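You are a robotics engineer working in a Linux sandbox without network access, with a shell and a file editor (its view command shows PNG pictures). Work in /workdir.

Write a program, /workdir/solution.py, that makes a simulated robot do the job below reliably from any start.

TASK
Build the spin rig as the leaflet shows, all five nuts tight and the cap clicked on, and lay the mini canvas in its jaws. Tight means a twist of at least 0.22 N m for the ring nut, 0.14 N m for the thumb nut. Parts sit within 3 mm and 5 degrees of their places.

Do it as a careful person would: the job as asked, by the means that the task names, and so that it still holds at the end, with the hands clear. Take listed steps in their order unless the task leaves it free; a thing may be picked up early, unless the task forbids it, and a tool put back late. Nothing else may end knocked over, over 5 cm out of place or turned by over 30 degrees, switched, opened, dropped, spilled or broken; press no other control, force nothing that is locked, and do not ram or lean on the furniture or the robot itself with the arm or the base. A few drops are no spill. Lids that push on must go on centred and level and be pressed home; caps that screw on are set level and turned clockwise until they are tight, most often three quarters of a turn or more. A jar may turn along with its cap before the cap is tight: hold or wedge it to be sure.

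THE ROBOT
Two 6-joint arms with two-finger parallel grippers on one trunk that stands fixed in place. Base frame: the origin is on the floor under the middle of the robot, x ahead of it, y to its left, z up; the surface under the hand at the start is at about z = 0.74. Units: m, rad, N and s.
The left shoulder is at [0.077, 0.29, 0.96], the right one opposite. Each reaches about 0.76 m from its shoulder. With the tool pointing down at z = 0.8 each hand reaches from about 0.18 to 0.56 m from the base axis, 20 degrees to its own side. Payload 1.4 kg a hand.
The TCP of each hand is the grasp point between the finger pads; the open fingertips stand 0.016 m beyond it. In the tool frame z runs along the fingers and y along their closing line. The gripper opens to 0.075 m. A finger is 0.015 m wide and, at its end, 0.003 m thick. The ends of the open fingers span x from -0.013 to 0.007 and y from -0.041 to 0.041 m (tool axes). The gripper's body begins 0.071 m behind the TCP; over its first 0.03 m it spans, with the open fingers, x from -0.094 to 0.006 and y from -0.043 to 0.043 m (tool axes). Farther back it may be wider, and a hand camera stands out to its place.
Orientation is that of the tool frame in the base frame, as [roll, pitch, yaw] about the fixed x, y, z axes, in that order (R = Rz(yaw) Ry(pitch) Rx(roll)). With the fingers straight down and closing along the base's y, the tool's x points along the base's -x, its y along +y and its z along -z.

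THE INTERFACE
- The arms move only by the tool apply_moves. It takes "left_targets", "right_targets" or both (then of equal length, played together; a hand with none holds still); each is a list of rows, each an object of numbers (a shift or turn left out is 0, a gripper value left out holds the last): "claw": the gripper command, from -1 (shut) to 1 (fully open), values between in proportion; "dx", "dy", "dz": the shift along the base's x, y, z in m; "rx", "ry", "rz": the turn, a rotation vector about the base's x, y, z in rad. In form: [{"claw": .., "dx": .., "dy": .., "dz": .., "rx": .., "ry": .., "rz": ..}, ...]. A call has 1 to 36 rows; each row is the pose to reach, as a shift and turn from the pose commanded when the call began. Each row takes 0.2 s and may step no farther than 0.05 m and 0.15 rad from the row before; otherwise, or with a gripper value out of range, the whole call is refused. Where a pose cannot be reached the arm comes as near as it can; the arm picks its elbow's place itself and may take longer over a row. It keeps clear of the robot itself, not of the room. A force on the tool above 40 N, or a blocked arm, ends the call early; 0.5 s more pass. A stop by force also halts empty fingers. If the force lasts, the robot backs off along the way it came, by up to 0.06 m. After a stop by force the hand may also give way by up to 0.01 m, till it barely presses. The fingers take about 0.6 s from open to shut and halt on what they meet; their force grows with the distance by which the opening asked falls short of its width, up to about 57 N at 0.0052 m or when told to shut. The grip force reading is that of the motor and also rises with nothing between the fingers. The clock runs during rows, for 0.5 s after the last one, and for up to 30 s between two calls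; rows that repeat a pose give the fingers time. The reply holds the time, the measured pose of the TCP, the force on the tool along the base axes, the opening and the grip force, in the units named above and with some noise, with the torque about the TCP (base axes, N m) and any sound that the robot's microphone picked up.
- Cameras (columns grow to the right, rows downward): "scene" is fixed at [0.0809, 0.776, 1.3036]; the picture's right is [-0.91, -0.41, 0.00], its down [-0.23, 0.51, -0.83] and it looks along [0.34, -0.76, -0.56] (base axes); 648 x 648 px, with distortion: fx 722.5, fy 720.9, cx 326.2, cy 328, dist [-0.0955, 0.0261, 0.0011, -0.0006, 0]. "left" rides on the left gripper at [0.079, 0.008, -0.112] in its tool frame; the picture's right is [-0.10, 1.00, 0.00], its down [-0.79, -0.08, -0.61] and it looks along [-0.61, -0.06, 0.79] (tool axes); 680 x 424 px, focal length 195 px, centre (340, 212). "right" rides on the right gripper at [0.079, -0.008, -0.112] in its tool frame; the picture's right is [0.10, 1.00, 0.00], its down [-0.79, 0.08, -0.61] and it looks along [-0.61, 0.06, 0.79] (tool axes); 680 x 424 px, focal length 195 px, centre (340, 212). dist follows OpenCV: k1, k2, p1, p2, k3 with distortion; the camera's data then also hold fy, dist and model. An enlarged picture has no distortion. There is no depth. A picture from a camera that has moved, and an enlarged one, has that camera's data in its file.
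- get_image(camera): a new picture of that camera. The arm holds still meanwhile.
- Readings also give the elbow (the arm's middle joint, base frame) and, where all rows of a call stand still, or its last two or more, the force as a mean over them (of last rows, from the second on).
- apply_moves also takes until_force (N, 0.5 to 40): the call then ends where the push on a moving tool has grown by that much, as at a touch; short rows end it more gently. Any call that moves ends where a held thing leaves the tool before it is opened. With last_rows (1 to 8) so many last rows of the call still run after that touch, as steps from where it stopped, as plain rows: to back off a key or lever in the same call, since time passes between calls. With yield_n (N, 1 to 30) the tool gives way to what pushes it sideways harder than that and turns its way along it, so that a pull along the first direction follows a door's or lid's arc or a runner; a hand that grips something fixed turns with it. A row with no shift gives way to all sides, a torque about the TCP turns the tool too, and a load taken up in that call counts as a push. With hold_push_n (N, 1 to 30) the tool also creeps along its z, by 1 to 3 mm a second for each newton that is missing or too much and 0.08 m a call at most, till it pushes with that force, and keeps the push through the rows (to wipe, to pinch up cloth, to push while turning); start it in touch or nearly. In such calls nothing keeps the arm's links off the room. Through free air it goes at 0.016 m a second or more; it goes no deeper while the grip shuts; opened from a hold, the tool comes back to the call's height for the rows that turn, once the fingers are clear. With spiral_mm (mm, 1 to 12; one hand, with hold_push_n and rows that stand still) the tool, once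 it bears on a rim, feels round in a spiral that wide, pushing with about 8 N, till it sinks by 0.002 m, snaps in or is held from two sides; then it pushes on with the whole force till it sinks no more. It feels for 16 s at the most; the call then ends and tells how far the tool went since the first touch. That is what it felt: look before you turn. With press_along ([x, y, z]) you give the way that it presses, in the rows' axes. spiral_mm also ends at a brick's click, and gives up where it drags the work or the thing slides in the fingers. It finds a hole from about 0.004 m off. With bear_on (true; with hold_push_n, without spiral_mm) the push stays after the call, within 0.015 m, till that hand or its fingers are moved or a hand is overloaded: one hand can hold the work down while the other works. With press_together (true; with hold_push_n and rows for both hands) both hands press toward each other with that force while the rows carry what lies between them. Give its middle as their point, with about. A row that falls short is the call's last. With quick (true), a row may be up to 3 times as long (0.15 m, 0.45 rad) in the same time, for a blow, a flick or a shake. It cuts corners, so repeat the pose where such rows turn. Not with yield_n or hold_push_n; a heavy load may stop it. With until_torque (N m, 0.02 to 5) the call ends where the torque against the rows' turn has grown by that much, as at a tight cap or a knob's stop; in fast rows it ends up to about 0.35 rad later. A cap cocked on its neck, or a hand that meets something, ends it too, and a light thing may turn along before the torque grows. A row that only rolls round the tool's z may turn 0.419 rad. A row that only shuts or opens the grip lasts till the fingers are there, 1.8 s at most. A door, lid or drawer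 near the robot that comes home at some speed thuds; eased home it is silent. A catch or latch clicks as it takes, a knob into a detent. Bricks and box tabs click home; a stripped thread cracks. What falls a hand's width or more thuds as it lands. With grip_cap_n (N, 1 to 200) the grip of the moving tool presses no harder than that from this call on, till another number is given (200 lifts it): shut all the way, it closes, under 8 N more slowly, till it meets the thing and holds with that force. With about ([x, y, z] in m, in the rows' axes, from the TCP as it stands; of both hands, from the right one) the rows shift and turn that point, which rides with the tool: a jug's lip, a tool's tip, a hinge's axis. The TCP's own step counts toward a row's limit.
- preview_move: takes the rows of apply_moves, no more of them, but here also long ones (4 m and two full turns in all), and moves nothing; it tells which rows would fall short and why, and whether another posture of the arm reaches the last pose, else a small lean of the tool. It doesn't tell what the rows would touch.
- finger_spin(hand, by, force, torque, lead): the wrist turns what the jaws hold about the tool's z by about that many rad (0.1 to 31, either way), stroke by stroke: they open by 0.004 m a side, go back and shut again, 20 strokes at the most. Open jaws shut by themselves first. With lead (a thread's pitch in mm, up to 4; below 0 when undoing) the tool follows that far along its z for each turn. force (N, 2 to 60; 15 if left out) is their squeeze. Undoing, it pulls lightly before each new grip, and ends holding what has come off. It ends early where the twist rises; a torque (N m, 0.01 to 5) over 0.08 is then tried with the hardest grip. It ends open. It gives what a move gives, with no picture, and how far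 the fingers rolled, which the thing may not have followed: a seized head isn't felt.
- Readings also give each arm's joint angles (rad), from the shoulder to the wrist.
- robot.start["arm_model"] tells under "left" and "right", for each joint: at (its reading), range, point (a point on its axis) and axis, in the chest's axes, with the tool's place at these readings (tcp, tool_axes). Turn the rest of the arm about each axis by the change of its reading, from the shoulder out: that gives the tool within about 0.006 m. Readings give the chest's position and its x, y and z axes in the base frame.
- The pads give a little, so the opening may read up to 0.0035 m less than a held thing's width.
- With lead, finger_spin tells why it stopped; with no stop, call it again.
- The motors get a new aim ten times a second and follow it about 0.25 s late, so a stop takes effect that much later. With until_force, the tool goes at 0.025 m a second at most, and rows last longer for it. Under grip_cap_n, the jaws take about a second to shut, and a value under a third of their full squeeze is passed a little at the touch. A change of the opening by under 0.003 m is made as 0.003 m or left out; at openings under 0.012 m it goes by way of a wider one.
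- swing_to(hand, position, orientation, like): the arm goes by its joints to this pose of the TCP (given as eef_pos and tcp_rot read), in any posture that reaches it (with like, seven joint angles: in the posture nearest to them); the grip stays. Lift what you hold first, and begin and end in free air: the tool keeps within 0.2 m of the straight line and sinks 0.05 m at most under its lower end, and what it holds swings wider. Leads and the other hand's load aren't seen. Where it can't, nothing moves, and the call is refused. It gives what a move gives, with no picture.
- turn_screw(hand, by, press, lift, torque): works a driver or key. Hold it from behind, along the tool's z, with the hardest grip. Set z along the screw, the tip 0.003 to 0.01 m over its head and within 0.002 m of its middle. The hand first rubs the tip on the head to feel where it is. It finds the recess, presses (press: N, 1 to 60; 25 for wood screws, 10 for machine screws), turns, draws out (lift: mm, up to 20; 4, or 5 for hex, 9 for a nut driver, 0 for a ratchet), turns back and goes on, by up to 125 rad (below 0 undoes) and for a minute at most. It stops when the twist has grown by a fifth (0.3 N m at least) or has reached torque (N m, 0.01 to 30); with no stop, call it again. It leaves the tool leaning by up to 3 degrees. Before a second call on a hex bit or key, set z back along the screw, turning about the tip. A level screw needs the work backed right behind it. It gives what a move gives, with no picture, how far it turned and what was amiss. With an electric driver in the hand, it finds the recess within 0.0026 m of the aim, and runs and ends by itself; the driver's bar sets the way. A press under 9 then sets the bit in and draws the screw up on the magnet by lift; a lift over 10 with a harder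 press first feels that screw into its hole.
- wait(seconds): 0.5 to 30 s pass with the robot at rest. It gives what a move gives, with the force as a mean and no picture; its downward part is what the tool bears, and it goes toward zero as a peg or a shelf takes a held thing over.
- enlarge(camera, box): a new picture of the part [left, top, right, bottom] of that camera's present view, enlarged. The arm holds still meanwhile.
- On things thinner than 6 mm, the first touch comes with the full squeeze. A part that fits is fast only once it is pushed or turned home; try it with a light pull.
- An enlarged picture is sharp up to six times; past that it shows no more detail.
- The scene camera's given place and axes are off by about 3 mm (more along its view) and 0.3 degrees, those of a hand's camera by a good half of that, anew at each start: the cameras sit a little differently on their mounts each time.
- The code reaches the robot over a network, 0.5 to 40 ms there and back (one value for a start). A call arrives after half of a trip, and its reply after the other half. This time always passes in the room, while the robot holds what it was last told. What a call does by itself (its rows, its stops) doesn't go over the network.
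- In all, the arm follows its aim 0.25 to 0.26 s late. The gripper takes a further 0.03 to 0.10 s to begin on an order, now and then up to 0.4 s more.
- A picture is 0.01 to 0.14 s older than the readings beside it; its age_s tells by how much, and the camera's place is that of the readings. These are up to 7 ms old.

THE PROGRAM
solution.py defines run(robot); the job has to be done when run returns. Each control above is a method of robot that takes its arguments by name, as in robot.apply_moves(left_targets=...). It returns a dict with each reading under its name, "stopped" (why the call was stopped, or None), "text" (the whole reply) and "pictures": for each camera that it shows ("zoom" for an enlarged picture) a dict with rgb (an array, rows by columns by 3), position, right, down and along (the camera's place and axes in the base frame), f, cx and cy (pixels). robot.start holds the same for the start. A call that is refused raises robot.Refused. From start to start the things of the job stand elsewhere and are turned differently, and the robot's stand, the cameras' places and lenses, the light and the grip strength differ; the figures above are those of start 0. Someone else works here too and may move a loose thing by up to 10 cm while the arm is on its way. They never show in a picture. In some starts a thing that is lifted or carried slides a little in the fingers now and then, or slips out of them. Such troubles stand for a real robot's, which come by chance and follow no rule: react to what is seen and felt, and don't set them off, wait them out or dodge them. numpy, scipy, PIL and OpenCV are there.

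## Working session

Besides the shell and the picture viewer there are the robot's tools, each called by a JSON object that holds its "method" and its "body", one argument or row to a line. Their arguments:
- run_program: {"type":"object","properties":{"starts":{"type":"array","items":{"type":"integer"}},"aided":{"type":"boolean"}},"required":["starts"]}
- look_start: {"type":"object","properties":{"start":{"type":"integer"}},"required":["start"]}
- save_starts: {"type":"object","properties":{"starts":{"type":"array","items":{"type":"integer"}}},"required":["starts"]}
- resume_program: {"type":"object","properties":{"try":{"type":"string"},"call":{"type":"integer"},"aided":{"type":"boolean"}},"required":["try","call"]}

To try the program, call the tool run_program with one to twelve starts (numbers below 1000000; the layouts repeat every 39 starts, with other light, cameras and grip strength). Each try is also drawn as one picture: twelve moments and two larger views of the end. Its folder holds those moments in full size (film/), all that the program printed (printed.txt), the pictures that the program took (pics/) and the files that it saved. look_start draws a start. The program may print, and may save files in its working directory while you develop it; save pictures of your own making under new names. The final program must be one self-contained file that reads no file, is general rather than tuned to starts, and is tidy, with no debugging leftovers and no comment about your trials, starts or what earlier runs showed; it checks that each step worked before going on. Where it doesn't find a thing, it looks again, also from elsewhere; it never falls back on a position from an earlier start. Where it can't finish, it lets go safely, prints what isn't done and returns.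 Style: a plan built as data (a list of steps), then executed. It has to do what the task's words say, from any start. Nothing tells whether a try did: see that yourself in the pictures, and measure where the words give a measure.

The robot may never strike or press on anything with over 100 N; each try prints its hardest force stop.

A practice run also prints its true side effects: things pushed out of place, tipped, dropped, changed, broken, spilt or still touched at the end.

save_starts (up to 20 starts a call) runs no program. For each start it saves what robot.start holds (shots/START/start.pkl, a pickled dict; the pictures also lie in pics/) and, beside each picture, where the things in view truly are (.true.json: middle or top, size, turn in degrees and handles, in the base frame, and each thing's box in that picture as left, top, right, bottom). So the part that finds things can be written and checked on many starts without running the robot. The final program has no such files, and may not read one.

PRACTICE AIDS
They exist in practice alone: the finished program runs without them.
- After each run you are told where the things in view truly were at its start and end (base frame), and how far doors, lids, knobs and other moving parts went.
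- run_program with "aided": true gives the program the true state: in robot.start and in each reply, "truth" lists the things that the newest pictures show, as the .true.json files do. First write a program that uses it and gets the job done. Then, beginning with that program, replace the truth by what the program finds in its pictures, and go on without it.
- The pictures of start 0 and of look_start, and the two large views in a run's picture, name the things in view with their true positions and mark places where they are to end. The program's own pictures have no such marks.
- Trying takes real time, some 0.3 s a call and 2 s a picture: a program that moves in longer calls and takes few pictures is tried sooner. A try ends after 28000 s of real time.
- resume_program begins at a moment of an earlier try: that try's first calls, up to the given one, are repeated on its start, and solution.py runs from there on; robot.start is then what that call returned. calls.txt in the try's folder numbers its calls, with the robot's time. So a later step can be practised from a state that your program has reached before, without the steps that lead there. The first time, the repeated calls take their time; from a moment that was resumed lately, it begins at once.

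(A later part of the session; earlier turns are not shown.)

{"method": "run_program", "body": {
  "starts": [10,17,20,21,22,23,24,25,26,27,28],
  "aided": true
}}

```text
start 10: the program ran to its end; ended at 257 s after 93 calls; force stops 0; side effects: none; picture: runs/060_start10/film.png
truly, at the start (base frame, m): round rig base middle [0.327, 0.12, 0.786], turned 12.0 degrees; bearing washer middle [0.216, -0.079, 0.752], turned 92.0 degrees; bearing washer middle [0.24, -0.194, 0.754], turned 94.0 degrees; ball cage middle [0.247, -0.146, 0.754], turned 94.0 degrees; splash sleeve middle [0.411, -0.011, 0.757], turned -13.0 degrees; bronze bush middle [0.398, -0.186, 0.759], turned 132.0 degrees; rig hub middle [0.519, -0.074, 0.76], turned -174.0 degrees; lower cross bar middle [0.369, 0.265, 0.753], turned -171.0 degrees; upper cross bar middle [0.354, 0.416, 0.753], turned 1.0 degrees; wide clamp washer middle [0.244, -0.247, 0.754], turned 94.0 degrees; canvas jaw middle [0.482, 0.158, 0.76], turned -6.0 degrees; canvas jaw middle [0.514, 0.04, 0.76], turned -139.0 degrees; canvas jaw middle [0.586, -0.212, 0.76], turned -6.0 degrees; canvas jaw middle [0.316, -0.04, 0.76], turned 44.0 degrees; mini canvas middle [0.566, 0.441, 0.795], turned -61.0 degrees; ring nut middle [0.49, -0.239, 0.746], turned 148.0 degrees
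truly, at the end (base frame, m): round rig base middle [0.327, 0.12, 0.786], turned 12.0 degrees; bearing washer middle [0.216, -0.079, 0.752], turned 92.0 degrees; bearing washer middle [0.24, -0.194, 0.754], turned 94.0 degrees; ball cage middle [0.247, -0.146, 0.754], turned 94.0 degrees; splash sleeve middle [0.411, -0.011, 0.757], turned -13.0 degrees; bronze bush middle [0.398, -0.186, 0.759], turned 132.0 degrees; rig hub middle [0.519, -0.074, 0.76], turned -174.0 degrees; lower cross bar middle [0.369, 0.265, 0.753], turned -171.0 degrees; upper cross bar middle [0.354, 0.416, 0.753], turned 1.0 degrees; wide clamp washer middle [0.244, -0.247, 0.754], turned 94.0 degrees; canvas jaw middle [0.482, 0.158, 0.76], turned -6.0 degrees; canvas jaw middle [0.514, 0.04, 0.76], turned -139.0 degrees; canvas jaw middle [0.586, -0.212, 0.76], turned -6.0 degrees; canvas jaw middle [0.316, -0.04, 0.76], turned 44.0 degrees; mini canvas middle [0.566, 0.441, 0.795], turned -61.0 degrees; ring nut middle [0.49, -0.239, 0.746], turned 148.0 degrees

start 17: the program ran to its end; ended at 278 s after 74 calls; force stops 0; side effects: none; picture: runs/060_start17/film.png
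truly, at the start (base frame, m): round rig base middle [0.438, 0.037, 0.786], turned 83.0 degrees; bearing washer middle [0.303, -0.185, 0.753], turned 87.0 degrees; bearing washer middle [0.306, -0.297, 0.754], turned 94.0 degrees; ball cage middle [0.303, -0.244, 0.755], turned 94.0 degrees; splash sleeve middle [0.506, -0.168, 0.757], turned -87.0 degrees; bronze bush middle [0.584, -0.164, 0.759], turned -161.0 degrees; rig hub middle [0.382, -0.343, 0.76], turned 34.0 degrees; lower cross bar middle [0.245, -0.004, 0.753], turned -85.0 degrees; upper cross bar middle [0.416, 0.24, 0.753], turned -170.0 degrees; wide clamp washer middle [0.31, -0.35, 0.754], turned 94.0 degrees; canvas jaw middle [0.466, -0.364, 0.76], turned -75.0 degrees; canvas jaw middle [0.412, -0.106, 0.76], turned -122.0 degrees; canvas jaw middle [0.553, -0.319, 0.76], turned 10.0 degrees; canvas jaw middle [0.66, -0.272, 0.76], turned -61.0 degrees; mini canvas middle [0.594, 0.366, 0.795], turned -94.0 degrees; ring nut middle [0.465, -0.277, 0.746], turned -164.0 degrees
truly, at the end (base frame, m): round rig base middle [0.438, 0.037, 0.786], turned 83.0 degrees; bearing washer middle [0.303, -0.185, 0.753], turned 87.0 degrees; bearing washer middle [0.306, -0.297, 0.754], turned 94.0 degrees; ball cage middle [0.303, -0.244, 0.755], turned 94.0 degrees; splash sleeve middle [0.506, -0.168, 0.757], turned -87.0 degrees; bronze bush middle [0.584, -0.164, 0.759], turned -161.0 degrees; rig hub middle [0.382, -0.343, 0.76], turned 34.0 degrees; lower cross bar middle [0.245, -0.004, 0.753], turned -85.0 degrees; upper cross bar middle [0.416, 0.24, 0.753], turned -170.0 degrees; wide clamp washer middle [0.31, -0.35, 0.754], turned 94.0 degrees; canvas jaw middle [0.466, -0.364,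 0.76], turned -75.0 degrees; canvas jaw middle [0.412, -0.106, 0.76], turned -122.0 degrees; canvas jaw middle [0.553, -0.319, 0.76], turned 10.0 degrees; canvas jaw middle [0.66, -0.272, 0.76], turned -61.0 degrees; mini canvas middle [0.594, 0.366, 0.795], turned -94.0 degrees; ring nut middle [0.465, -0.277, 0.746], turned -164.0 degrees

start 20: the program ran to its end; ended at 156 s after 51 calls; force stops 0; side effects: none; picture: runs/060_start20/film.png
truly, at the start (base frame, m): round rig base middle [0.451, 0.01, 0.786], turned 99.0 degrees; bearing washer middle [0.371, -0.207, 0.754], turned 93.0 degrees; bearing washer middle [0.369, -0.306, 0.754], turned 100.0 degrees; ball cage middle [0.373, -0.257, 0.755], turned 99.0 degrees; splash sleeve middle [0.4, -0.132, 0.757], turned -61.0 degrees; bronze bush middle [0.285, -0.05, 0.759], turned 168.0 degrees; rig hub middle [0.557, -0.341, 0.76], turned -174.0 degrees; lower cross bar middle [0.455, 0.197, 0.753], turned -9.0 degrees; upper cross bar middle [0.378, 0.384, 0.753], turned -2.0 degrees; wide clamp washer middle [0.39, -0.362, 0.754], turned 99.0 degrees; canvas jaw middle [0.553, -0.126, 0.76], turned 14.0 degrees; canvas jaw middle [0.465, -0.288, 0.76], turned 77.0 degrees; canvas jaw middle [0.571, -0.252, 0.76], turned 83.0 degrees; canvas jaw middle [0.71, -0.23, 0.76], turned 58.0 degrees; mini canvas middle [0.639, 0.353, 0.795], turned -75.0 degrees; ring nut middle [0.589, -0.044, 0.746], turned -75.0 degrees
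truly, at the end (base frame, m): round rig base middle [0.451, 0.01, 0.786], turned 99.0 degrees; bearing washer middle [0.371, -0.207, 0.754], turned 93.0 degrees; bearing washer middle [0.369, -0.306, 0.754], turned 100.0 degrees; ball cage middle [0.373, -0.257, 0.755], turned 99.0 degrees; splash sleeve middle [0.4, -0.132, 0.757], turned -61.0 degrees; bronze bush middle [0.285, -0.05, 0.759], turned 168.0 degrees; rig hub middle [0.557, -0.341, 0.76], turned -174.0 degrees; lower cross bar middle [0.455, 0.197, 0.753], turned -9.0 degrees; upper cross bar middle [0.378, 0.384, 0.753], turned -2.0 degrees; wide clamp washer middle [0.39, -0.362, 0.754], turned 99.0 degrees; canvas jaw middle [0.553, -0.126, 0.76], turned 14.0 degrees; canvas jaw middle [0.465, -0.288, 0.76], turned 77.0 degrees; canvas jaw middle [0.571, -0.252, 0.76], turned 83.0 degrees; canvas jaw middle [0.71, -0.23, 0.76], turned 58.0 degrees; mini canvas middle [0.639, 0.353, 0.795], turned -75.0 degrees; ring nut middle [0.589, -0.044, 0.746], turned -75.0 degrees

start 21: the program ran to its end; ended at 49 s after 28 calls; force stops 0; side effects: none; picture: runs/060_start21/film.png
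truly, at the start (base frame, m): round rig base middle [0.374, -0.003, 0.786], turned 93.0 degrees; bearing washer middle [0.291, -0.199, 0.753], turned 91.0 degrees; bearing washer middle [0.275, -0.308, 0.754], turned 92.0 degrees; ball cage middle [0.285, -0.254, 0.754], turned 94.0 degrees; splash sleeve middle [0.39, -0.145, 0.757], turned -91.0 degrees; bronze bush middle [0.34, -0.13, 0.759], turned -176.0 degrees; rig hub middle [0.39, -0.25, 0.76], turned 154.0 degrees; lower cross bar middle [0.35, 0.153, 0.753], turned 0.0 degrees; upper cross bar middle [0.396, 0.234, 0.753], turned 0.0 degrees; wide clamp washer middle [0.28, -0.366, 0.754], turned 96.0 degrees; canvas jaw middle [0.53, -0.283, 0.76], turned 21.0 degrees; canvas jaw middle [0.61, -0.363, 0.76], turned -74.0 degrees; canvas jaw middle [0.528, -0.08, 0.76], turned 53.0 degrees; canvas jaw middle [0.509, -0.159, 0.76], turned 167.0 degrees; mini canvas middle [0.64, 0.3, 0.795], turned -80.0 degrees; ring nut middle [0.25, 0.046, 0.746], turned 116.0 degrees
truly, at the end (base frame, m): round rig base middle [0.374, -0.003, 0.786], turned 93.0 degrees; bearing washer middle [0.291, -0.199, 0.753], turned 91.0 degrees; bearing washer middle [0.275, -0.308, 0.754], turned 92.0 degrees; ball cage middle [0.285, -0.254, 0.754], turned 94.0 degrees; splash sleeve middle [0.39, -0.145, 0.757], turned -91.0 degrees; bronze bush middle [0.34, -0.13, 0.759], turned -176.0 degrees; rig hub middle [0.39, -0.25, 0.76], turned 154.0 degrees; lower cross bar middle [0.35, 0.153, 0.753], turned 0.0 degrees; upper cross bar middle [0.396, 0.234, 0.753], turned 0.0 degrees; wide clamp washer middle [0.28, -0.366, 0.754], turned 96.0 degrees; canvas jaw middle [0.53, -0.283, 0.76], turned 21.0 degrees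; canvas jaw middle [0.61, -0.363, 0.76], turned -74.0 degrees; canvas jaw middle [0.528, -0.08, 0.76], turned 53.0 degrees; canvas jaw middle [0.509, -0.159, 0.76], turned 167.0 degrees; mini canvas middle [0.64, 0.3, 0.795], turned -80.0 degrees; ring nut middle [0.25, 0.046, 0.746], turned 116.0 degrees

start 22: the program ran to its end; ended at 110 s after 42 calls; force stops 0; side effects: none; picture: runs/060_start22/film.png
truly, at the start (base frame, m): round rig base middle [0.412, 0.104, 0.786], turned 96.0 degrees; bearing washer middle [0.32, -0.131, 0.754], turned 100.0 degrees; bearing washer middle [0.328, -0.239, 0.754], turned 95.0 degrees; ball cage middle [0.315, -0.183, 0.755], turned 104.0 degrees; splash sleeve middle [0.561, 0.024, 0.757], turned -81.0 degrees; bronze bush middle [0.507, -0.031, 0.759], turned 79.0 degrees; rig hub middle [0.418, -0.232, 0.76], turned 24.0 degrees; lower cross bar middle [0.376, 0.266, 0.753], turned 6.0 degrees; upper cross bar middle [0.358, 0.327, 0.753], turned 10.0 degrees; wide clamp washer middle [0.333, -0.292, 0.754], turned 95.0 degrees; canvas jaw middle [0.578, 0.12, 0.76], turned 171.0 degrees; canvas jaw middle [0.615, -0.272, 0.76], turned 36.0 degrees; canvas jaw middle [0.328, -0.054, 0.76], turned -170.0 degrees; canvas jaw middle [0.602, -0.079, 0.76], turned 110.0 degrees; mini canvas middle [0.617, 0.389, 0.795], turned -61.0 degrees; ring nut middle [0.525, -0.136, 0.746], turned 75.0 degrees
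truly, at the end (base frame, m): round rig base middle [0.412, 0.104, 0.786], turned 96.0 degrees; bearing washer middle [0.32, -0.131, 0.754], turned 100.0 degrees; bearing washer middle [0.328, -0.239, 0.754], turned 95.0 degrees; ball cage middle [0.315, -0.183, 0.755], turned 104.0 degrees; splash sleeve middle [0.561, 0.024, 0.757], turned -81.0 degrees; bronze bush middle [0.507, -0.031, 0.759], turned 79.0 degrees; rig hub middle [0.418, -0.232, 0.76], turned 24.0 degrees; lower cross bar middle [0.376, 0.266, 0.753], turned 6.0 degrees; upper cross bar middle [0.358, 0.327, 0.753], turned 10.0 degrees; wide clamp washer middle [0.333, -0.292, 0.754], turned 95.0 degrees; canvas jaw middle [0.578, 0.12, 0.76], turned 171.0 degrees; canvas jaw middle [0.615, -0.272, 0.76], turned 36.0 degrees; canvas jaw middle [0.328, -0.054, 0.76], turned -170.0 degrees; canvas jaw middle [0.602, -0.079, 0.76], turned 110.0 degrees; mini canvas middle [0.617, 0.389, 0.795], turned -61.0 degrees; ring nut middle [0.525, -0.136, 0.746], turned 75.0 degrees

start 23: the program ran to its end; ended at 57 s after 30 calls; force stops 0; side effects: none; picture: runs/060_start23/film.png
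truly, at the start (base frame, m): round rig base middle [0.362, 0.068, 0.786], turned 3.0 degrees; bearing washer middle [0.329, -0.149, 0.753], turned 80.0 degrees; bearing washer middle [0.325, -0.262, 0.754], turned 90.0 degrees; ball cage middle [0.321, -0.205, 0.755], turned 86.0 degrees; splash sleeve middle [0.586, -0.26, 0.757], turned -176.0 degrees; bronze bush middle [0.391, -0.18, 0.759], turned 77.0 degrees; rig hub middle [0.404, -0.278, 0.76], turned -82.0 degrees; lower cross bar middle [0.42, 0.232, 0.753], turned 0.0 degrees; upper cross bar middle [0.458, 0.302, 0.753], turned -4.0 degrees; wide clamp washer middle [0.325, -0.315, 0.754], turned 90.0 degrees; canvas jaw middle [0.525, -0.125, 0.76], turned 77.0 degrees; canvas jaw middle [0.612, 0.066, 0.76], turned 135.0 degrees; canvas jaw middle [0.616, -0.085, 0.76], turned -112.0 degrees; canvas jaw middle [0.43, -0.096, 0.76], turned 79.0 degrees; mini canvas middle [0.712, 0.331, 0.795], turned -76.0 degrees; ring nut middle [0.595, -0.188, 0.746], turned -19.0 degrees
truly, at the end (base frame, m): round rig base middle [0.362, 0.068, 0.786], turned 3.0 degrees; bearing washer middle [0.329, -0.149, 0.753], turned 80.0 degrees; bearing washer middle [0.325, -0.262, 0.754], turned 90.0 degrees; ball cage middle [0.321, -0.205, 0.755], turned 86.0 degrees; splash sleeve middle [0.586, -0.26, 0.757], turned -176.0 degrees; bronze bush middle [0.391, -0.18, 0.759], turned 77.0 degrees; rig hub middle [0.404, -0.278, 0.76], turned -82.0 degrees; lower cross bar middle [0.42, 0.232, 0.753], turned 0.0 degrees; upper cross bar middle [0.458, 0.302, 0.753], turned -4.0 degrees; wide clamp washer middle [0.325, -0.315, 0.754], turned 90.0 degrees; canvas jaw middle [0.525, -0.125, 0.76], turned 77.0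 degrees; canvas jaw middle [0.612, 0.066, 0.76], turned 135.0 degrees; canvas jaw middle [0.616, -0.085, 0.76], turned -112.0 degrees; canvas jaw middle [0.43, -0.096, 0.76], turned 79.0 degrees; mini canvas middle [0.712, 0.331, 0.795], turned -76.0 degrees; ring nut middle [0.595, -0.188, 0.746], turned -19.0 degrees

start 24: the program ran to its end; ended at 70 s after 26 calls; force stops 0; side effects: none; picture: runs/060_start24/film.png
truly, at the start (base frame, m): round rig base middle [0.342, 0.082, 0.786], turned -90.0 degrees; bearing washer middle [0.217, -0.114, 0.754], turned 89.0 degrees; bearing washer middle [0.228, -0.213, 0.754], turned 84.0 degrees; ball cage middle [0.231, -0.165, 0.755], turned 92.0 degrees; splash sleeve middle [0.42, -0.055, 0.757], turned -90.0 degrees; bronze bush middle [0.221, 0.21, 0.759], turned -152.0 degrees; rig hub middle [0.383, -0.25, 0.76], turned 53.0 degrees; lower cross bar middle [0.348, 0.296, 0.753], turned 0.0 degrees; upper cross bar middle [0.31, 0.344, 0.753], turned 2.0 degrees; wide clamp washer middle [0.235, -0.271, 0.754], turned 92.0 degrees; canvas jaw middle [0.496, 0.086, 0.76], turned -64.0 degrees; canvas jaw middle [0.492, -0.022, 0.76], turned 165.0 degrees; canvas jaw middle [0.594, -0.244, 0.76], turned -108.0 degrees; canvas jaw middle [0.501, -0.172, 0.76], turned 93.0 degrees; mini canvas middle [0.521, 0.448, 0.795], turned -68.0 degrees; ring nut middle [0.379, -0.154, 0.746], turned -162.0 degrees
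truly, at the end (base frame, m): round rig base middle [0.342, 0.082, 0.786], turned -90.0 degrees; bearing washer middle [0.217, -0.114, 0.754], turned 89.0 degrees; bearing washer middle [0.228, -0.213, 0.754], turned 84.0 degrees; ball cage middle [0.231, -0.165, 0.755], turned 92.0 degrees; splash sleeve middle [0.42, -0.055, 0.757], turned -90.0 degrees; bronze bush middle [0.221, 0.21, 0.759], turned -152.0 degrees; rig hub middle [0.383, -0.25, 0.76], turned 53.0 degrees; lower cross bar middle [0.348, 0.296, 0.753], turned 0.0 degrees; upper cross bar middle [0.31, 0.344, 0.753], turned 2.0 degrees; wide clamp washer middle [0.235, -0.271, 0.754], turned 92.0 degrees; canvas jaw middle [0.496, 0.086, 0.76], turned -64.0 degrees; canvas jaw middle [0.492, -0.022, 0.76], turned 165.0 degrees; canvas jaw middle [0.594, -0.244, 0.76], turned -108.0 degrees; canvas jaw middle [0.501, -0.172, 0.76], turned 93.0 degrees; mini canvas middle [0.521, 0.448, 0.795], turned -68.0 degrees; ring nut middle [0.379, -0.154, 0.746], turned -162.0 degrees

start 25: the program ran to its end; ended at 50 s after 28 calls; force stops 0; side effects: none; picture: runs/060_start25/film.png
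truly, at the start (base frame, m): round rig base middle [0.277, -0.098, 0.786], turned 11.0 degrees; bearing washer middle [0.25, -0.225, 0.754], turned 99.0 degrees; bearing washer middle [0.268, -0.329, 0.754], turned 100.0 degrees; ball cage middle [0.271, -0.278, 0.755], turned 104.0 degrees; splash sleeve middle [0.437, -0.097, 0.757], turned 89.0 degrees; bronze bush middle [0.356, 0.026, 0.759], turned 43.0 degrees; rig hub middle [0.612, -0.317, 0.76], turned -128.0 degrees; lower cross bar middle [0.279, 0.174, 0.753], turned 10.0 degrees; upper cross bar middle [0.286, 0.23, 0.753], turned 10.0 degrees; wide clamp washer middle [0.276, -0.381, 0.754], turned 100.0 degrees; canvas jaw middle [0.393, -0.238, 0.76], turned 74.0 degrees; canvas jaw middle [0.466, 0.009, 0.76], turned 88.0 degrees; canvas jaw middle [0.513, -0.159, 0.76], turned 110.0 degrees; canvas jaw middle [0.348, -0.342, 0.76], turned 86.0 degrees; mini canvas middle [0.501, 0.308, 0.795], turned -57.0 degrees; ring nut middle [0.458, -0.362, 0.746], turned -178.0 degrees
truly, at the end (base frame, m): round rig base middle [0.277, -0.098, 0.786], turned 11.0 degrees; bearing washer middle [0.25, -0.225, 0.754], turned 99.0 degrees; bearing washer middle [0.268, -0.329, 0.754], turned 100.0 degrees; ball cage middle [0.271, -0.278, 0.755], turned 104.0 degrees; splash sleeve middle [0.437, -0.097, 0.757], turned 89.0 degrees; bronze bush middle [0.356, 0.026, 0.759], turned 43.0 degrees; rig hub middle [0.612, -0.317, 0.76], turned -128.0 degrees; lower cross bar middle [0.279, 0.174, 0.753], turned 10.0 degrees; upper cross bar middle [0.286, 0.23, 0.753], turned 10.0 degrees; wide clamp washer middle [0.276, -0.381, 0.754], turned 100.0 degrees; canvas jaw middle [0.393, -0.238, 0.76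], turned 74.0 degrees; canvas jaw middle [0.466, 0.009, 0.76], turned 88.0 degrees; canvas jaw middle [0.513, -0.159, 0.76], turned 110.0 degrees; canvas jaw middle [0.348, -0.342, 0.76], turned 86.0 degrees; mini canvas middle [0.501, 0.308, 0.795], turned -57.0 degrees; ring nut middle [0.458, -0.362, 0.746], turned -178.0 degrees

start 26: the program ran to its end; ended at 57 s after 30 calls; force stops 0; side effects: none; picture: runs/060_start26/film.png
truly, at the start (base frame, m): round rig base middle [0.445, 0.059, 0.786], turned 81.0 degrees; bearing washer middle [0.326, -0.119, 0.754], turned 80.0 degrees; bearing washer middle [0.294, -0.221, 0.754], turned 78.0 degrees; ball cage middle [0.33, -0.173, 0.755], turned 77.0 degrees; splash sleeve middle [0.423, -0.216, 0.757], turned 89.0 degrees; bronze bush middle [0.503, -0.279, 0.759], turned 31.0 degrees; rig hub middle [0.413, -0.093, 0.76], turned 85.0 degrees; lower cross bar middle [0.487, 0.246, 0.753], turned -10.0 degrees; upper cross bar middle [0.555, 0.286, 0.753], turned -11.0 degrees; wide clamp washer middle [0.298, -0.276, 0.754], turned 80.0 degrees; canvas jaw middle [0.488, -0.089, 0.76], turned 102.0 degrees; canvas jaw middle [0.592, -0.13, 0.76], turned 77.0 degrees; canvas jaw middle [0.52, -0.357, 0.76], turned 100.0 degrees; canvas jaw middle [0.702, -0.332, 0.76], turned 49.0 degrees; mini canvas middle [0.763, 0.296, 0.795], turned -98.0 degrees; ring nut middle [0.629, 0.034, 0.746], turned 129.0 degrees
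truly, at the end (base frame, m): round rig base middle [0.445, 0.059, 0.786], turned 81.0 degrees; bearing washer middle [0.326, -0.119, 0.754], turned 80.0 degrees; bearing washer middle [0.294, -0.221, 0.754], turned 78.0 degrees; ball cage middle [0.33, -0.173, 0.755], turned 77.0 degrees; splash sleeve middle [0.423, -0.216, 0.757], turned 89.0 degrees; bronze bush middle [0.503, -0.279, 0.759], turned 31.0 degrees; rig hub middle [0.413, -0.093, 0.76], turned 85.0 degrees; lower cross bar middle [0.487, 0.246, 0.753], turned -10.0 degrees; upper cross bar middle [0.555, 0.286, 0.753], turned -11.0 degrees; wide clamp washer middle [0.298, -0.276, 0.754], turned 80.0 degrees; canvas jaw middle [0.488, -0.089, 0.76], turned 102.0 degrees; canvas jaw middle [0.592, -0.13, 0.76], turned 77.0 degrees; canvas jaw middle [0.52, -0.357, 0.76], turned 100.0 degrees; canvas jaw middle [0.702, -0.332, 0.76], turned 49.0 degrees; mini canvas middle [0.763, 0.296, 0.795], turned -98.0 degrees; ring nut middle [0.629, 0.034, 0.746], turned 129.0 degrees

start 27: the program ran to its end; ended at 50 s after 28 calls; force stops 0; side effects: none; picture: runs/060_start27/film.png
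truly, at the start (base frame, m): round rig base middle [0.422, -0.044, 0.786], turned -81.0 degrees; bearing washer middle [0.256, -0.215, 0.754], turned 87.0 degrees; bearing washer middle [0.251, -0.321, 0.754], turned 87.0 degrees; ball cage middle [0.254, -0.268, 0.755], turned 87.0 degrees; splash sleeve middle [0.262, -0.143, 0.757], turned 78.0 degrees; bronze bush middle [0.359, -0.291, 0.759], turned -59.0 degrees; rig hub middle [0.34, -0.401, 0.76], turned -19.0 degrees; lower cross bar middle [0.399, 0.166, 0.753], turned -2.0 degrees; upper cross bar middle [0.398, 0.231, 0.753], turned 5.0 degrees; wide clamp washer middle [0.249, -0.374, 0.754], turned 87.0 degrees; canvas jaw middle [0.503, -0.245, 0.76], turned 116.0 degrees; canvas jaw middle [0.408, -0.205, 0.76], turned 83.0 degrees; canvas jaw middle [0.555, -0.076, 0.76], turned -95.0 degrees; canvas jaw middle [0.437, -0.406, 0.76], turned 157.0 degrees; mini canvas middle [0.688, 0.248, 0.795], turned -92.0 degrees; ring nut middle [0.491, -0.32, 0.746], turned -114.0 degrees
truly, at the end (base frame, m): round rig base middle [0.422, -0.044, 0.786], turned -81.0 degrees; bearing washer middle [0.256, -0.215, 0.754], turned 87.0 degrees; bearing washer middle [0.251, -0.321, 0.754], turned 87.0 degrees; ball cage middle [0.254, -0.268, 0.755], turned 87.0 degrees; splash sleeve middle [0.262, -0.143, 0.757], turned 78.0 degrees; bronze bush middle [0.359, -0.291, 0.759], turned -59.0 degrees; rig hub middle [0.34, -0.401, 0.76], turned -19.0 degrees; lower cross bar middle [0.399, 0.166, 0.753], turned -2.0 degrees; upper cross bar middle [0.398, 0.231, 0.753], turned 5.0 degrees; wide clamp washer middle [0.249, -0.374, 0.754], turned 87.0 degrees; canvas jaw middle [0.503, -0.245, 0.76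], turned 116.0 degrees; canvas jaw middle [0.408, -0.205, 0.76], turned 83.0 degrees; canvas jaw middle [0.555, -0.076, 0.76], turned -95.0 degrees; canvas jaw middle [0.437, -0.406, 0.76], turned 157.0 degrees; mini canvas middle [0.688, 0.248, 0.795], turned -92.0 degrees; ring nut middle [0.491, -0.32, 0.746], turned -114.0 degrees

start 28: the program ran to its end; ended at 49 s after 28 calls; force stops 0; side effects: none; picture: runs/060_start28/film.png
truly, at the start (base frame, m): round rig base middle [0.318, -0.063, 0.786], turned -11.0 degrees; bearing washer middle [0.191, -0.275, 0.754], turned 78.0 degrees; bearing washer middle [0.184, -0.376, 0.754], turned 77.0 degrees; ball cage middle [0.195, -0.324, 0.755], turned 77.0 degrees; splash sleeve middle [0.399, -0.24, 0.757], turned 43.0 degrees; bronze bush middle [0.463, -0.223, 0.759], turned -158.0 degrees; rig hub middle [0.402, -0.462, 0.76], turned -19.0 degrees; lower cross bar middle [0.433, 0.044, 0.753], turned -9.0 degrees; upper cross bar middle [0.397, 0.174, 0.753], turned -6.0 degrees; wide clamp washer middle [0.172, -0.428, 0.754], turned 77.0 degrees; canvas jaw middle [0.511, -0.065, 0.76], turned 56.0 degrees; canvas jaw middle [0.461, -0.386, 0.76], turned -23.0 degrees; canvas jaw middle [0.346, -0.326, 0.76], turned 100.0 degrees; canvas jaw middle [0.268, -0.394, 0.76], turned -10.0 degrees; mini canvas middle [0.634, 0.155, 0.795], turned -78.0 degrees; ring nut middle [0.525, -0.16, 0.746], turned 50.0 degrees
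truly, at the end (base frame, m): round rig base middle [0.318, -0.063, 0.786], turned -11.0 degrees; bearing washer middle [0.191, -0.275, 0.754], turned 78.0 degrees; bearing washer middle [0.184, -0.376, 0.754], turned 77.0 degrees; ball cage middle [0.195, -0.324, 0.755], turned 77.0 degrees; splash sleeve middle [0.399, -0.24, 0.757], turned 43.0 degrees; bronze bush middle [0.463, -0.223, 0.759], turned -158.0 degrees; rig hub middle [0.402, -0.462, 0.76], turned -19.0 degrees; lower cross bar middle [0.433, 0.044, 0.753], turned -9.0 degrees; upper cross bar middle [0.397, 0.174, 0.753], turned -6.0 degrees; wide clamp washer middle [0.172, -0.428, 0.754], turned 77.0 degrees; canvas jaw middle [0.511, -0.065, 0.76], turned 56.0 degrees; canvas jaw middle [0.461, -0.386, 0.76], turned -23.0 degrees; canvas jaw middle [0.346, -0.326, 0.76], turned 100.0 degrees; canvas jaw middle [0.268, -0.394, 0.76], turned -10.0 degrees; mini canvas middle [0.634, 0.155, 0.795], turned -78.0 degrees; ring nut middle [0.525, -0.16, 0.746], turned 50.0 degrees
```

{"method": "run_program", "body": {
  "starts": [29,30,31,32,33,34,35,36,37,38],
  "aided": true
}}

```text
start 29: the program ran to its end; ended at 50 s after 28 calls; force stops 0; side effects: none; picture: runs/061_start29/film.png
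truly, at the start (base frame, m): round rig base middle [0.401, 0.077, 0.786], turned -109.0 degrees; bearing washer middle [0.252, -0.124, 0.754], turned 92.0 degrees; bearing washer middle [0.217, -0.226, 0.754], turned 80.0 degrees; ball cage middle [0.243, -0.175, 0.755], turned 79.0 degrees; splash sleeve middle [0.336, -0.198, 0.757], turned 60.0 degrees; bronze bush middle [0.428, -0.07, 0.759], turned -9.0 degrees; rig hub middle [0.362, -0.304, 0.76], turned 28.0 degrees; lower cross bar middle [0.411, 0.242, 0.753], turned -5.0 degrees; upper cross bar middle [0.413, 0.313, 0.753], turned -14.0 degrees; wide clamp washer middle [0.222, -0.279, 0.754], turned 83.0 degrees; canvas jaw middle [0.392, -0.137, 0.76], turned -176.0 degrees; canvas jaw middle [0.461, -0.169, 0.76], turned 61.0 degrees; canvas jaw middle [0.488, -0.251, 0.76], turned 36.0 degrees; canvas jaw middle [0.519, -0.098, 0.76], turned 177.0 degrees; mini canvas middle [0.635, 0.325, 0.795], turned -84.0 degrees; ring nut middle [0.33, -0.066, 0.746], turned -174.0 degrees
truly, at the end (base frame, m): round rig base middle [0.401, 0.077, 0.786], turned -109.0 degrees; bearing washer middle [0.252, -0.124, 0.754], turned 92.0 degrees; bearing washer middle [0.217, -0.226, 0.754], turned 80.0 degrees; ball cage middle [0.243, -0.175, 0.755], turned 79.0 degrees; splash sleeve middle [0.336, -0.198, 0.757], turned 60.0 degrees; bronze bush middle [0.428, -0.07, 0.759], turned -9.0 degrees; rig hub middle [0.362, -0.304, 0.76], turned 28.0 degrees; lower cross bar middle [0.411, 0.242, 0.753], turned -5.0 degrees; upper cross bar middle [0.413, 0.313, 0.753], turned -14.0 degrees; wide clamp washer middle [0.222, -0.279, 0.754], turned 83.0 degrees; canvas jaw middle [0.392, -0.137, 0.76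], turned -176.0 degrees; canvas jaw middle [0.461, -0.169, 0.76], turned 61.0 degrees; canvas jaw middle [0.488, -0.251, 0.76], turned 36.0 degrees; canvas jaw middle [0.519, -0.098, 0.76], turned 177.0 degrees; mini canvas middle [0.635, 0.325, 0.795], turned -84.0 degrees; ring nut middle [0.33, -0.066, 0.746], turned -174.0 degrees

start 30: the program ran to its end; ended at 56 s after 30 calls; force stops 0; side effects: none; picture: runs/061_start30/film.png
truly, at the start (base frame, m): round rig base middle [0.416, -0.08, 0.786], turned -19.0 degrees; bearing washer middle [0.297, -0.293, 0.754], turned 63.0 degrees; bearing washer middle [0.286, -0.402, 0.754], turned 85.0 degrees; ball cage middle [0.286, -0.35, 0.755], turned 86.0 degrees; splash sleeve middle [0.425, -0.242, 0.757], turned 87.0 degrees; bronze bush middle [0.503, -0.415, 0.759], turned -55.0 degrees; rig hub middle [0.407, -0.399, 0.76], turned -6.0 degrees; lower cross bar middle [0.516, 0.076, 0.753], turned -9.0 degrees; upper cross bar middle [0.465, 0.134, 0.753], turned -10.0 degrees; wide clamp washer middle [0.266, -0.452, 0.754], turned 80.0 degrees; canvas jaw middle [0.577, -0.29, 0.76], turned -39.0 degrees; canvas jaw middle [0.556, -0.211, 0.76], turned 33.0 degrees; canvas jaw middle [0.563, -0.412, 0.76], turned -77.0 degrees; canvas jaw middle [0.439, -0.491, 0.76], turned -95.0 degrees; mini canvas middle [0.755, 0.148, 0.795], turned -126.0 degrees; ring nut middle [0.559, -0.023, 0.746], turned -122.0 degrees
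truly, at the end (base frame, m): round rig base middle [0.416, -0.08, 0.786], turned -19.0 degrees; bearing washer middle [0.297, -0.293, 0.754], turned 63.0 degrees; bearing washer middle [0.286, -0.402, 0.754], turned 85.0 degrees; ball cage middle [0.286, -0.35, 0.755], turned 86.0 degrees; splash sleeve middle [0.425, -0.242, 0.757], turned 87.0 degrees; bronze bush middle [0.503, -0.415, 0.759], turned -55.0 degrees; rig hub middle [0.407, -0.399, 0.76], turned -6.0 degrees; lower cross bar middle [0.516, 0.076, 0.753], turned -9.0 degrees; upper cross bar middle [0.465, 0.134, 0.753], turned -10.0 degrees; wide clamp washer middle [0.266, -0.452, 0.754], turned 80.0 degrees; canvas jaw middle [0.577, -0.29, 0.76], turned -39.0 degrees; canvas jaw middle [0.556, -0.211, 0.76], turned 33.0 degrees; canvas jaw middle [0.563, -0.412, 0.76], turned -77.0 degrees; canvas jaw middle [0.439, -0.491, 0.76], turned -95.0 degrees; mini canvas middle [0.755, 0.148, 0.795], turned -126.0 degrees; ring nut middle [0.559, -0.023, 0.746], turned -122.0 degrees

start 31: the program ran to its end; ended at 55 s after 30 calls; force stops 0; side effects: none; picture: runs/061_start31/film.png
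truly, at the start (base frame, m): round rig base middle [0.326, -0.015, 0.786], turned 168.0 degrees; bearing washer middle [0.208, -0.25, 0.754], turned 84.0 degrees; bearing washer middle [0.197, -0.356, 0.754], turned 84.0 degrees; ball cage middle [0.203, -0.302, 0.755], turned 88.0 degrees; splash sleeve middle [0.476, -0.053, 0.757], turned 99.0 degrees; bronze bush middle [0.608, -0.433, 0.759], turned 151.0 degrees; rig hub middle [0.374, -0.183, 0.76], turned -78.0 degrees; lower cross bar middle [0.317, 0.111, 0.753], turned -6.0 degrees; upper cross bar middle [0.391, 0.159, 0.753], turned -7.0 degrees; wide clamp washer middle [0.191, -0.409, 0.754], turned 84.0 degrees; canvas jaw middle [0.551, -0.43, 0.76], turned -128.0 degrees; canvas jaw middle [0.365, -0.268, 0.76], turned -166.0 degrees; canvas jaw middle [0.483, -0.224, 0.76], turned 78.0 degrees; canvas jaw middle [0.462, -0.455, 0.76], turned -87.0 degrees; mini canvas middle [0.58, 0.223, 0.795], turned -96.0 degrees; ring nut middle [0.288, -0.148, 0.746], turned 138.0 degrees
truly, at the end (base frame, m): round rig base middle [0.326, -0.015, 0.786], turned 168.0 degrees; bearing washer middle [0.208, -0.25, 0.754], turned 84.0 degrees; bearing washer middle [0.197, -0.356, 0.754], turned 84.0 degrees; ball cage middle [0.203, -0.302, 0.755], turned 88.0 degrees; splash sleeve middle [0.476, -0.053, 0.757], turned 99.0 degrees; bronze bush middle [0.608, -0.433, 0.759], turned 151.0 degrees; rig hub middle [0.374, -0.183, 0.76], turned -78.0 degrees; lower cross bar middle [0.317, 0.111, 0.753], turned -6.0 degrees; upper cross bar middle [0.391, 0.159, 0.753], turned -7.0 degrees; wide clamp washer middle [0.191, -0.409, 0.754], turned 84.0 degrees; canvas jaw middle [0.551, -0.43, 0.76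], turned -128.0 degrees; canvas jaw middle [0.365, -0.268, 0.76], turned -166.0 degrees; canvas jaw middle [0.483, -0.224, 0.76], turned 78.0 degrees; canvas jaw middle [0.462, -0.455, 0.76], turned -87.0 degrees; mini canvas middle [0.58, 0.223, 0.795], turned -96.0 degrees; ring nut middle [0.288, -0.148, 0.746], turned 138.0 degrees

start 32: the program ran to its end; ended at 50 s after 28 calls; force stops 0; side effects: none; picture: runs/061_start32/film.png
truly, at the start (base frame, m): round rig base middle [0.4, 0.045, 0.786], turned -144.0 degrees; bearing washer middle [0.226, -0.156, 0.754], turned 90.0 degrees; bearing washer middle [0.207, -0.266, 0.754], turned 83.0 degrees; ball cage middle [0.214, -0.214, 0.755], turned 83.0 degrees; splash sleeve middle [0.449, -0.126, 0.757], turned -98.0 degrees; bronze bush middle [0.285, -0.283, 0.759], turned -4.0 degrees; rig hub middle [0.564, -0.364, 0.76], turned 108.0 degrees; lower cross bar middle [0.356, 0.215, 0.753], turned -2.0 degrees; upper cross bar middle [0.372, 0.297, 0.753], turned -6.0 degrees; wide clamp washer middle [0.201, -0.319, 0.754], turned 83.0 degrees; canvas jaw middle [0.342, -0.361, 0.76], turned 92.0 degrees; canvas jaw middle [0.301, -0.158, 0.76], turned 75.0 degrees; canvas jaw middle [0.376, -0.167, 0.76], turned -89.0 degrees; canvas jaw middle [0.421, -0.374, 0.76], turned 14.0 degrees; mini canvas middle [0.609, 0.32, 0.795], turned -127.0 degrees; ring nut middle [0.459, -0.279, 0.746], turned 17.0 degrees
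truly, at the end (base frame, m): round rig base middle [0.4, 0.045, 0.786], turned -144.0 degrees; bearing washer middle [0.226, -0.156, 0.754], turned 90.0 degrees; bearing washer middle [0.207, -0.266, 0.754], turned 83.0 degrees; ball cage middle [0.214, -0.214, 0.755], turned 83.0 degrees; splash sleeve middle [0.449, -0.126, 0.757], turned -98.0 degrees; bronze bush middle [0.285, -0.283, 0.759], turned -4.0 degrees; rig hub middle [0.564, -0.364, 0.76], turned 108.0 degrees; lower cross bar middle [0.356, 0.215, 0.753], turned -2.0 degrees; upper cross bar middle [0.372, 0.297, 0.753], turned -6.0 degrees; wide clamp washer middle [0.201, -0.319, 0.754], turned 83.0 degrees; canvas jaw middle [0.342, -0.361, 0.76], turned 92.0 degrees; canvas jaw middle [0.301, -0.158, 0.76], turned 75.0 degrees; canvas jaw middle [0.376, -0.167, 0.76], turned -89.0 degrees; canvas jaw middle [0.421, -0.374, 0.76], turned 14.0 degrees; mini canvas middle [0.609, 0.32, 0.795], turned -127.0 degrees; ring nut middle [0.459, -0.279, 0.746], turned 17.0 degrees

start 33: the program ran to its end; ended at 50 s after 28 calls; force stops 0; side effects: none; picture: runs/061_start33/film.png
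truly, at the start (base frame, m): round rig base middle [0.492, 0.047, 0.786], turned 71.0 degrees; bearing washer middle [0.238, -0.132, 0.754], turned 81.0 degrees; bearing washer middle [0.214, -0.233, 0.754], turned 75.0 degrees; ball cage middle [0.208, -0.177, 0.755], turned 74.0 degrees; splash sleeve middle [0.475, -0.105, 0.757], turned 84.0 degrees; bronze bush middle [0.215, 0.047, 0.759], turned -17.0 degrees; rig hub middle [0.381, -0.342, 0.76], turned 155.0 degrees; lower cross bar middle [0.456, 0.191, 0.753], turned -13.0 degrees; upper cross bar middle [0.472, 0.25, 0.753], turned -14.0 degrees; wide clamp washer middle [0.193, -0.284, 0.754], turned 77.0 degrees; canvas jaw middle [0.367, -0.081, 0.76], turned -87.0 degrees; canvas jaw middle [0.29, -0.166, 0.76], turned -128.0 degrees; canvas jaw middle [0.434, -0.203, 0.76], turned -95.0 degrees; canvas jaw middle [0.472, -0.248, 0.76], turned -102.0 degrees; mini canvas middle [0.646, 0.32, 0.795], turned -103.0 degrees; ring nut middle [0.51, -0.181, 0.746], turned 154.0 degrees
truly, at the end (base frame, m): round rig base middle [0.492, 0.047, 0.786], turned 71.0 degrees; bearing washer middle [0.238, -0.132, 0.754], turned 81.0 degrees; bearing washer middle [0.214, -0.233, 0.754], turned 75.0 degrees; ball cage middle [0.208, -0.177, 0.755], turned 74.0 degrees; splash sleeve middle [0.475, -0.105, 0.757], turned 84.0 degrees; bronze bush middle [0.215, 0.047, 0.759], turned -17.0 degrees; rig hub middle [0.381, -0.342, 0.76], turned 155.0 degrees; lower cross bar middle [0.456, 0.191, 0.753], turned -13.0 degrees; upper cross bar middle [0.472, 0.25, 0.753], turned -14.0 degrees; wide clamp washer middle [0.193, -0.284, 0.754], turned 77.0 degrees; canvas jaw middle [0.367, -0.081, 0.76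], turned -87.0 degrees; canvas jaw middle [0.29, -0.166, 0.76], turned -128.0 degrees; canvas jaw middle [0.434, -0.203, 0.76], turned -95.0 degrees; canvas jaw middle [0.472, -0.248, 0.76], turned -102.0 degrees; mini canvas middle [0.646, 0.32, 0.795], turned -103.0 degrees; ring nut middle [0.51, -0.181, 0.746], turned 154.0 degrees

start 34: the program ran to its end; ended at 56 s after 30 calls; force stops 0; side effects: none; picture: runs/061_start34/film.png
truly, at the start (base frame, m): round rig base middle [0.377, 0.023, 0.786], turned 17.0 degrees; bearing washer middle [0.349, -0.141, 0.754], turned 96.0 degrees; bearing washer middle [0.359, -0.247, 0.754], turned 96.0 degrees; ball cage middle [0.354, -0.194, 0.755], turned 96.0 degrees; splash sleeve middle [0.432, -0.154, 0.757], turned -16.0 degrees; bronze bush middle [0.579, -0.227, 0.759], turned -13.0 degrees; rig hub middle [0.576, 0.055, 0.76], turned 80.0 degrees; lower cross bar middle [0.453, 0.271, 0.753], turned 9.0 degrees; upper cross bar middle [0.594, 0.473, 0.753], turned -170.0 degrees; wide clamp washer middle [0.365, -0.3, 0.754], turned 96.0 degrees; canvas jaw middle [0.577, -0.015, 0.76], turned -167.0 degrees; canvas jaw middle [0.518, -0.165, 0.76], turned 131.0 degrees; canvas jaw middle [0.712, -0.209, 0.76], turned -148.0 degrees; canvas jaw middle [0.542, -0.3, 0.76], turned 66.0 degrees; mini canvas middle [0.646, 0.379, 0.795], turned -75.0 degrees; ring nut middle [0.466, -0.33, 0.746], turned 47.0 degrees
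truly, at the end (base frame, m): round rig base middle [0.377, 0.023, 0.786], turned 17.0 degrees; bearing washer middle [0.349, -0.141, 0.754], turned 96.0 degrees; bearing washer middle [0.359, -0.247, 0.754], turned 96.0 degrees; ball cage middle [0.354, -0.194, 0.755], turned 96.0 degrees; splash sleeve middle [0.432, -0.154, 0.757], turned -16.0 degrees; bronze bush middle [0.579, -0.227, 0.759], turned -13.0 degrees; rig hub middle [0.576, 0.055, 0.76], turned 80.0 degrees; lower cross bar middle [0.453, 0.271, 0.753], turned 9.0 degrees; upper cross bar middle [0.594, 0.473, 0.753], turned -170.0 degrees; wide clamp washer middle [0.365, -0.3, 0.754], turned 96.0 degrees; canvas jaw middle [0.577, -0.015, 0.76], turned -167.0 degrees; canvas jaw middle [0.518, -0.165, 0.76], turned 131.0 degrees; canvas jaw middle [0.712, -0.209, 0.76], turned -148.0 degrees; canvas jaw middle [0.542, -0.3, 0.76], turned 66.0 degrees; mini canvas middle [0.646, 0.379, 0.795], turned -75.0 degrees; ring nut middle [0.466, -0.33, 0.746], turned 47.0 degrees

start 35: the program ran to its end; ended at 333 s after 85 calls; force stops 0; side effects: none; picture: runs/061_start35/film.png
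truly, at the start (base frame, m): round rig base middle [0.39, -0.075, 0.786], turned 88.0 degrees; bearing washer middle [0.253, -0.269, 0.754], turned 88.0 degrees; bearing washer middle [0.258, -0.374, 0.754], turned 88.0 degrees; ball cage middle [0.269, -0.318, 0.755], turned 92.0 degrees; splash sleeve middle [0.527, -0.129, 0.757], turned 88.0 degrees; bronze bush middle [0.361, -0.182, 0.759], turned 23.0 degrees; rig hub middle [0.396, -0.38, 0.76], turned 79.0 degrees; lower cross bar middle [0.425, 0.112, 0.753], turned -178.0 degrees; upper cross bar middle [0.367, 0.194, 0.753], turned -2.0 degrees; wide clamp washer middle [0.256, -0.427, 0.754], turned 88.0 degrees; canvas jaw middle [0.475, -0.383, 0.76], turned -95.0 degrees; canvas jaw middle [0.385, -0.298, 0.76], turned -126.0 degrees; canvas jaw middle [0.438, -0.228, 0.76], turned 168.0 degrees; canvas jaw middle [0.635, -0.35, 0.76], turned 1.0 degrees; mini canvas middle [0.514, 0.286, 0.795], turned -94.0 degrees; ring nut middle [0.504, -0.307, 0.746], turned -148.0 degrees
truly, at the end (base frame, m): round rig base middle [0.39, -0.075, 0.786], turned 88.0 degrees; bearing washer middle [0.253, -0.269, 0.754], turned 88.0 degrees; bearing washer middle [0.258, -0.374, 0.754], turned 88.0 degrees; ball cage middle [0.269, -0.318, 0.755], turned 92.0 degrees; splash sleeve middle [0.527, -0.129, 0.757], turned 88.0 degrees; bronze bush middle [0.361, -0.182, 0.759], turned 23.0 degrees; rig hub middle [0.396, -0.38, 0.76], turned 79.0 degrees; lower cross bar middle [0.425, 0.112, 0.753], turned -178.0 degrees; upper cross bar middle [0.367, 0.194, 0.753], turned -2.0 degrees; wide clamp washer middle [0.256, -0.427, 0.754], turned 88.0 degrees; canvas jaw middle [0.475, -0.383, 0.76],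 turned -95.0 degrees; canvas jaw middle [0.385, -0.298, 0.76], turned -126.0 degrees; canvas jaw middle [0.438, -0.228, 0.76], turned 168.0 degrees; canvas jaw middle [0.635, -0.35, 0.76], turned 1.0 degrees; mini canvas middle [0.514, 0.286, 0.795], turned -94.0 degrees; ring nut middle [0.504, -0.307, 0.746], turned -148.0 degrees

start 36: the program ran to its end; ended at 50 s after 28 calls; force stops 0; side effects: none; picture: runs/061_start36/film.png
truly, at the start (base frame, m): round rig base middle [0.407, -0.043, 0.786], turned -32.0 degrees; bearing washer middle [0.333, -0.22, 0.754], turned 76.0 degrees; bearing washer middle [0.317, -0.32, 0.754], turned 83.0 degrees; ball cage middle [0.316, -0.272, 0.755], turned 81.0 degrees; splash sleeve middle [0.398, -0.223, 0.757], turned 87.0 degrees; bronze bush middle [0.549, -0.285, 0.759], turned -5.0 degrees; rig hub middle [0.455, -0.431, 0.76], turned 36.0 degrees; lower cross bar middle [0.502, 0.316, 0.753], turned 171.0 degrees; upper cross bar middle [0.541, 0.152, 0.753], turned 173.0 degrees; wide clamp washer middle [0.299, -0.377, 0.754], turned 81.0 degrees; canvas jaw middle [0.63, -0.193, 0.76], turned -139.0 degrees; canvas jaw middle [0.624, -0.3, 0.76], turned 82.0 degrees; canvas jaw middle [0.513, -0.223, 0.76], turned -158.0 degrees; canvas jaw middle [0.557, -0.378, 0.76], turned -2.0 degrees; mini canvas middle [0.769, 0.197, 0.795], turned -116.0 degrees; ring nut middle [0.62, -0.444, 0.746], turned -107.0 degrees
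truly, at the end (base frame, m): round rig base middle [0.407, -0.043, 0.786], turned -32.0 degrees; bearing washer middle [0.333, -0.22, 0.754], turned 76.0 degrees; bearing washer middle [0.317, -0.32, 0.754], turned 83.0 degrees; ball cage middle [0.316, -0.272, 0.755], turned 81.0 degrees; splash sleeve middle [0.398, -0.223, 0.757], turned 87.0 degrees; bronze bush middle [0.549, -0.285, 0.759], turned -5.0 degrees; rig hub middle [0.455, -0.431, 0.76], turned 36.0 degrees; lower cross bar middle [0.502, 0.316, 0.753], turned 171.0 degrees; upper cross bar middle [0.541, 0.152, 0.753], turned 173.0 degrees; wide clamp washer middle [0.299, -0.377, 0.754], turned 81.0 degrees; canvas jaw middle [0.63, -0.193, 0.76], turned -139.0 degrees; canvas jaw middle [0.624, -0.3, 0.76], turned 82.0 degrees; canvas jaw middle [0.513, -0.223, 0.76], turned -158.0 degrees; canvas jaw middle [0.557, -0.378, 0.76], turned -2.0 degrees; mini canvas middle [0.769, 0.197, 0.795], turned -116.0 degrees; ring nut middle [0.62, -0.444, 0.746], turned -107.0 degrees

start 37: the program ran to its end; ended at 49 s after 28 calls; force stops 0; side effects: none; picture: runs/061_start37/film.png
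truly, at the start (base frame, m): round rig base middle [0.421, -0.077, 0.786], turned 14.0 degrees; bearing washer middle [0.256, -0.296, 0.754], turned 85.0 degrees; bearing washer middle [0.258, -0.403, 0.754], turned 91.0 degrees; ball cage middle [0.259, -0.35, 0.755], turned 85.0 degrees; splash sleeve middle [0.394, -0.239, 0.757], turned 137.0 degrees; bronze bush middle [0.316, -0.22, 0.759], turned -72.0 degrees; rig hub middle [0.477, -0.478, 0.76], turned 9.0 degrees; lower cross bar middle [0.461, 0.07, 0.753], turned 175.0 degrees; upper cross bar middle [0.388, 0.172, 0.753], turned 14.0 degrees; wide clamp washer middle [0.251, -0.456, 0.754], turned 85.0 degrees; canvas jaw middle [0.531, -0.307, 0.76], turned 143.0 degrees; canvas jaw middle [0.512, -0.228, 0.76], turned -157.0 degrees; canvas jaw middle [0.457, -0.37, 0.76], turned 164.0 degrees; canvas jaw middle [0.598, -0.422, 0.76], turned 66.0 degrees; mini canvas middle [0.687, 0.165, 0.795], turned -109.0 degrees; ring nut middle [0.372, -0.412, 0.746], turned 135.0 degrees
truly, at the end (base frame, m): round rig base middle [0.421, -0.077, 0.786], turned 14.0 degrees; bearing washer middle [0.256, -0.296, 0.754], turned 85.0 degrees; bearing washer middle [0.258, -0.403, 0.754], turned 91.0 degrees; ball cage middle [0.259, -0.35, 0.755], turned 85.0 degrees; splash sleeve middle [0.394, -0.239, 0.757], turned 137.0 degrees; bronze bush middle [0.316, -0.22, 0.759], turned -72.0 degrees; rig hub middle [0.477, -0.478, 0.76], turned 9.0 degrees; lower cross bar middle [0.461, 0.07, 0.753], turned 175.0 degrees; upper cross bar middle [0.388, 0.172, 0.753], turned 14.0 degrees; wide clamp washer middle [0.251, -0.456, 0.754], turned 85.0 degrees; canvas jaw middle [0.531, -0.307, 0.76], turned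 143.0 degrees; canvas jaw middle [0.512, -0.228, 0.76], turned -157.0 degrees; canvas jaw middle [0.457, -0.37, 0.76], turned 164.0 degrees; canvas jaw middle [0.598, -0.422, 0.76], turned 66.0 degrees; mini canvas middle [0.687, 0.165, 0.795], turned -109.0 degrees; ring nut middle [0.372, -0.412, 0.746], turned 135.0 degrees

start 38: the program ran to its end; ended at 126 s after 48 calls; force stops 0; side effects: none; picture: runs/061_start38/film.png
truly, at the start (base frame, m): round rig base middle [0.501, 0.073, 0.786], turned -101.0 degrees; bearing washer middle [0.375, -0.152, 0.753], turned 81.0 degrees; bearing washer middle [0.393, -0.266, 0.754], turned 96.0 degrees; ball cage middle [0.385, -0.207, 0.754], turned 96.0 degrees; splash sleeve middle [0.362, -0.062, 0.757], turned 16.0 degrees; bronze bush middle [0.475, -0.112, 0.759], turned 170.0 degrees; rig hub middle [0.494, -0.303, 0.76], turned 158.0 degrees; lower cross bar middle [0.529, 0.228, 0.753], turned 9.0 degrees; upper cross bar middle [0.437, 0.27, 0.753], turned 6.0 degrees; wide clamp washer middle [0.399, -0.318, 0.754], turned 96.0 degrees; canvas jaw middle [0.539, -0.208, 0.76], turned 62.0 degrees; canvas jaw middle [0.662, -0.091, 0.76], turned 174.0 degrees; canvas jaw middle [0.653, -0.257, 0.76], turned -42.0 degrees; canvas jaw middle [0.654, -0.334, 0.76], turned 37.0 degrees; mini canvas middle [0.682, 0.368, 0.795], turned -84.0 degrees; ring nut middle [0.66, -0.011, 0.746], turned -102.0 degrees
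truly, at the end (base frame, m): round rig base middle [0.501, 0.073, 0.786], turned -101.0 degrees; bearing washer middle [0.375, -0.152, 0.753], turned 81.0 degrees; bearing washer middle [0.393, -0.266, 0.754], turned 96.0 degrees; ball cage middle [0.385, -0.207, 0.754], turned 96.0 degrees; splash sleeve middle [0.362, -0.062, 0.757], turned 16.0 degrees; bronze bush middle [0.475, -0.112, 0.759], turned 170.0 degrees; rig hub middle [0.494, -0.303, 0.76], turned 158.0 degrees; lower cross bar middle [0.529, 0.228, 0.753], turned 9.0 degrees; upper cross bar middle [0.437, 0.27, 0.753], turned 6.0 degrees; wide clamp washer middle [0.399, -0.318, 0.754], turned 96.0 degrees; canvas jaw middle [0.539, -0.208, 0.76], turned 62.0 degrees; canvas jaw middle [0.662, -0.091, 0.76], turned 174.0 degrees; canvas jaw middle [0.653, -0.257, 0.76], turned -42.0 degrees; canvas jaw middle [0.654, -0.334, 0.76], turned 37.0 degrees; mini canvas middle [0.682, 0.368, 0.795], turned -84.0 degrees; ring nut middle [0.66, -0.011, 0.746], turned -102.0 degrees
```

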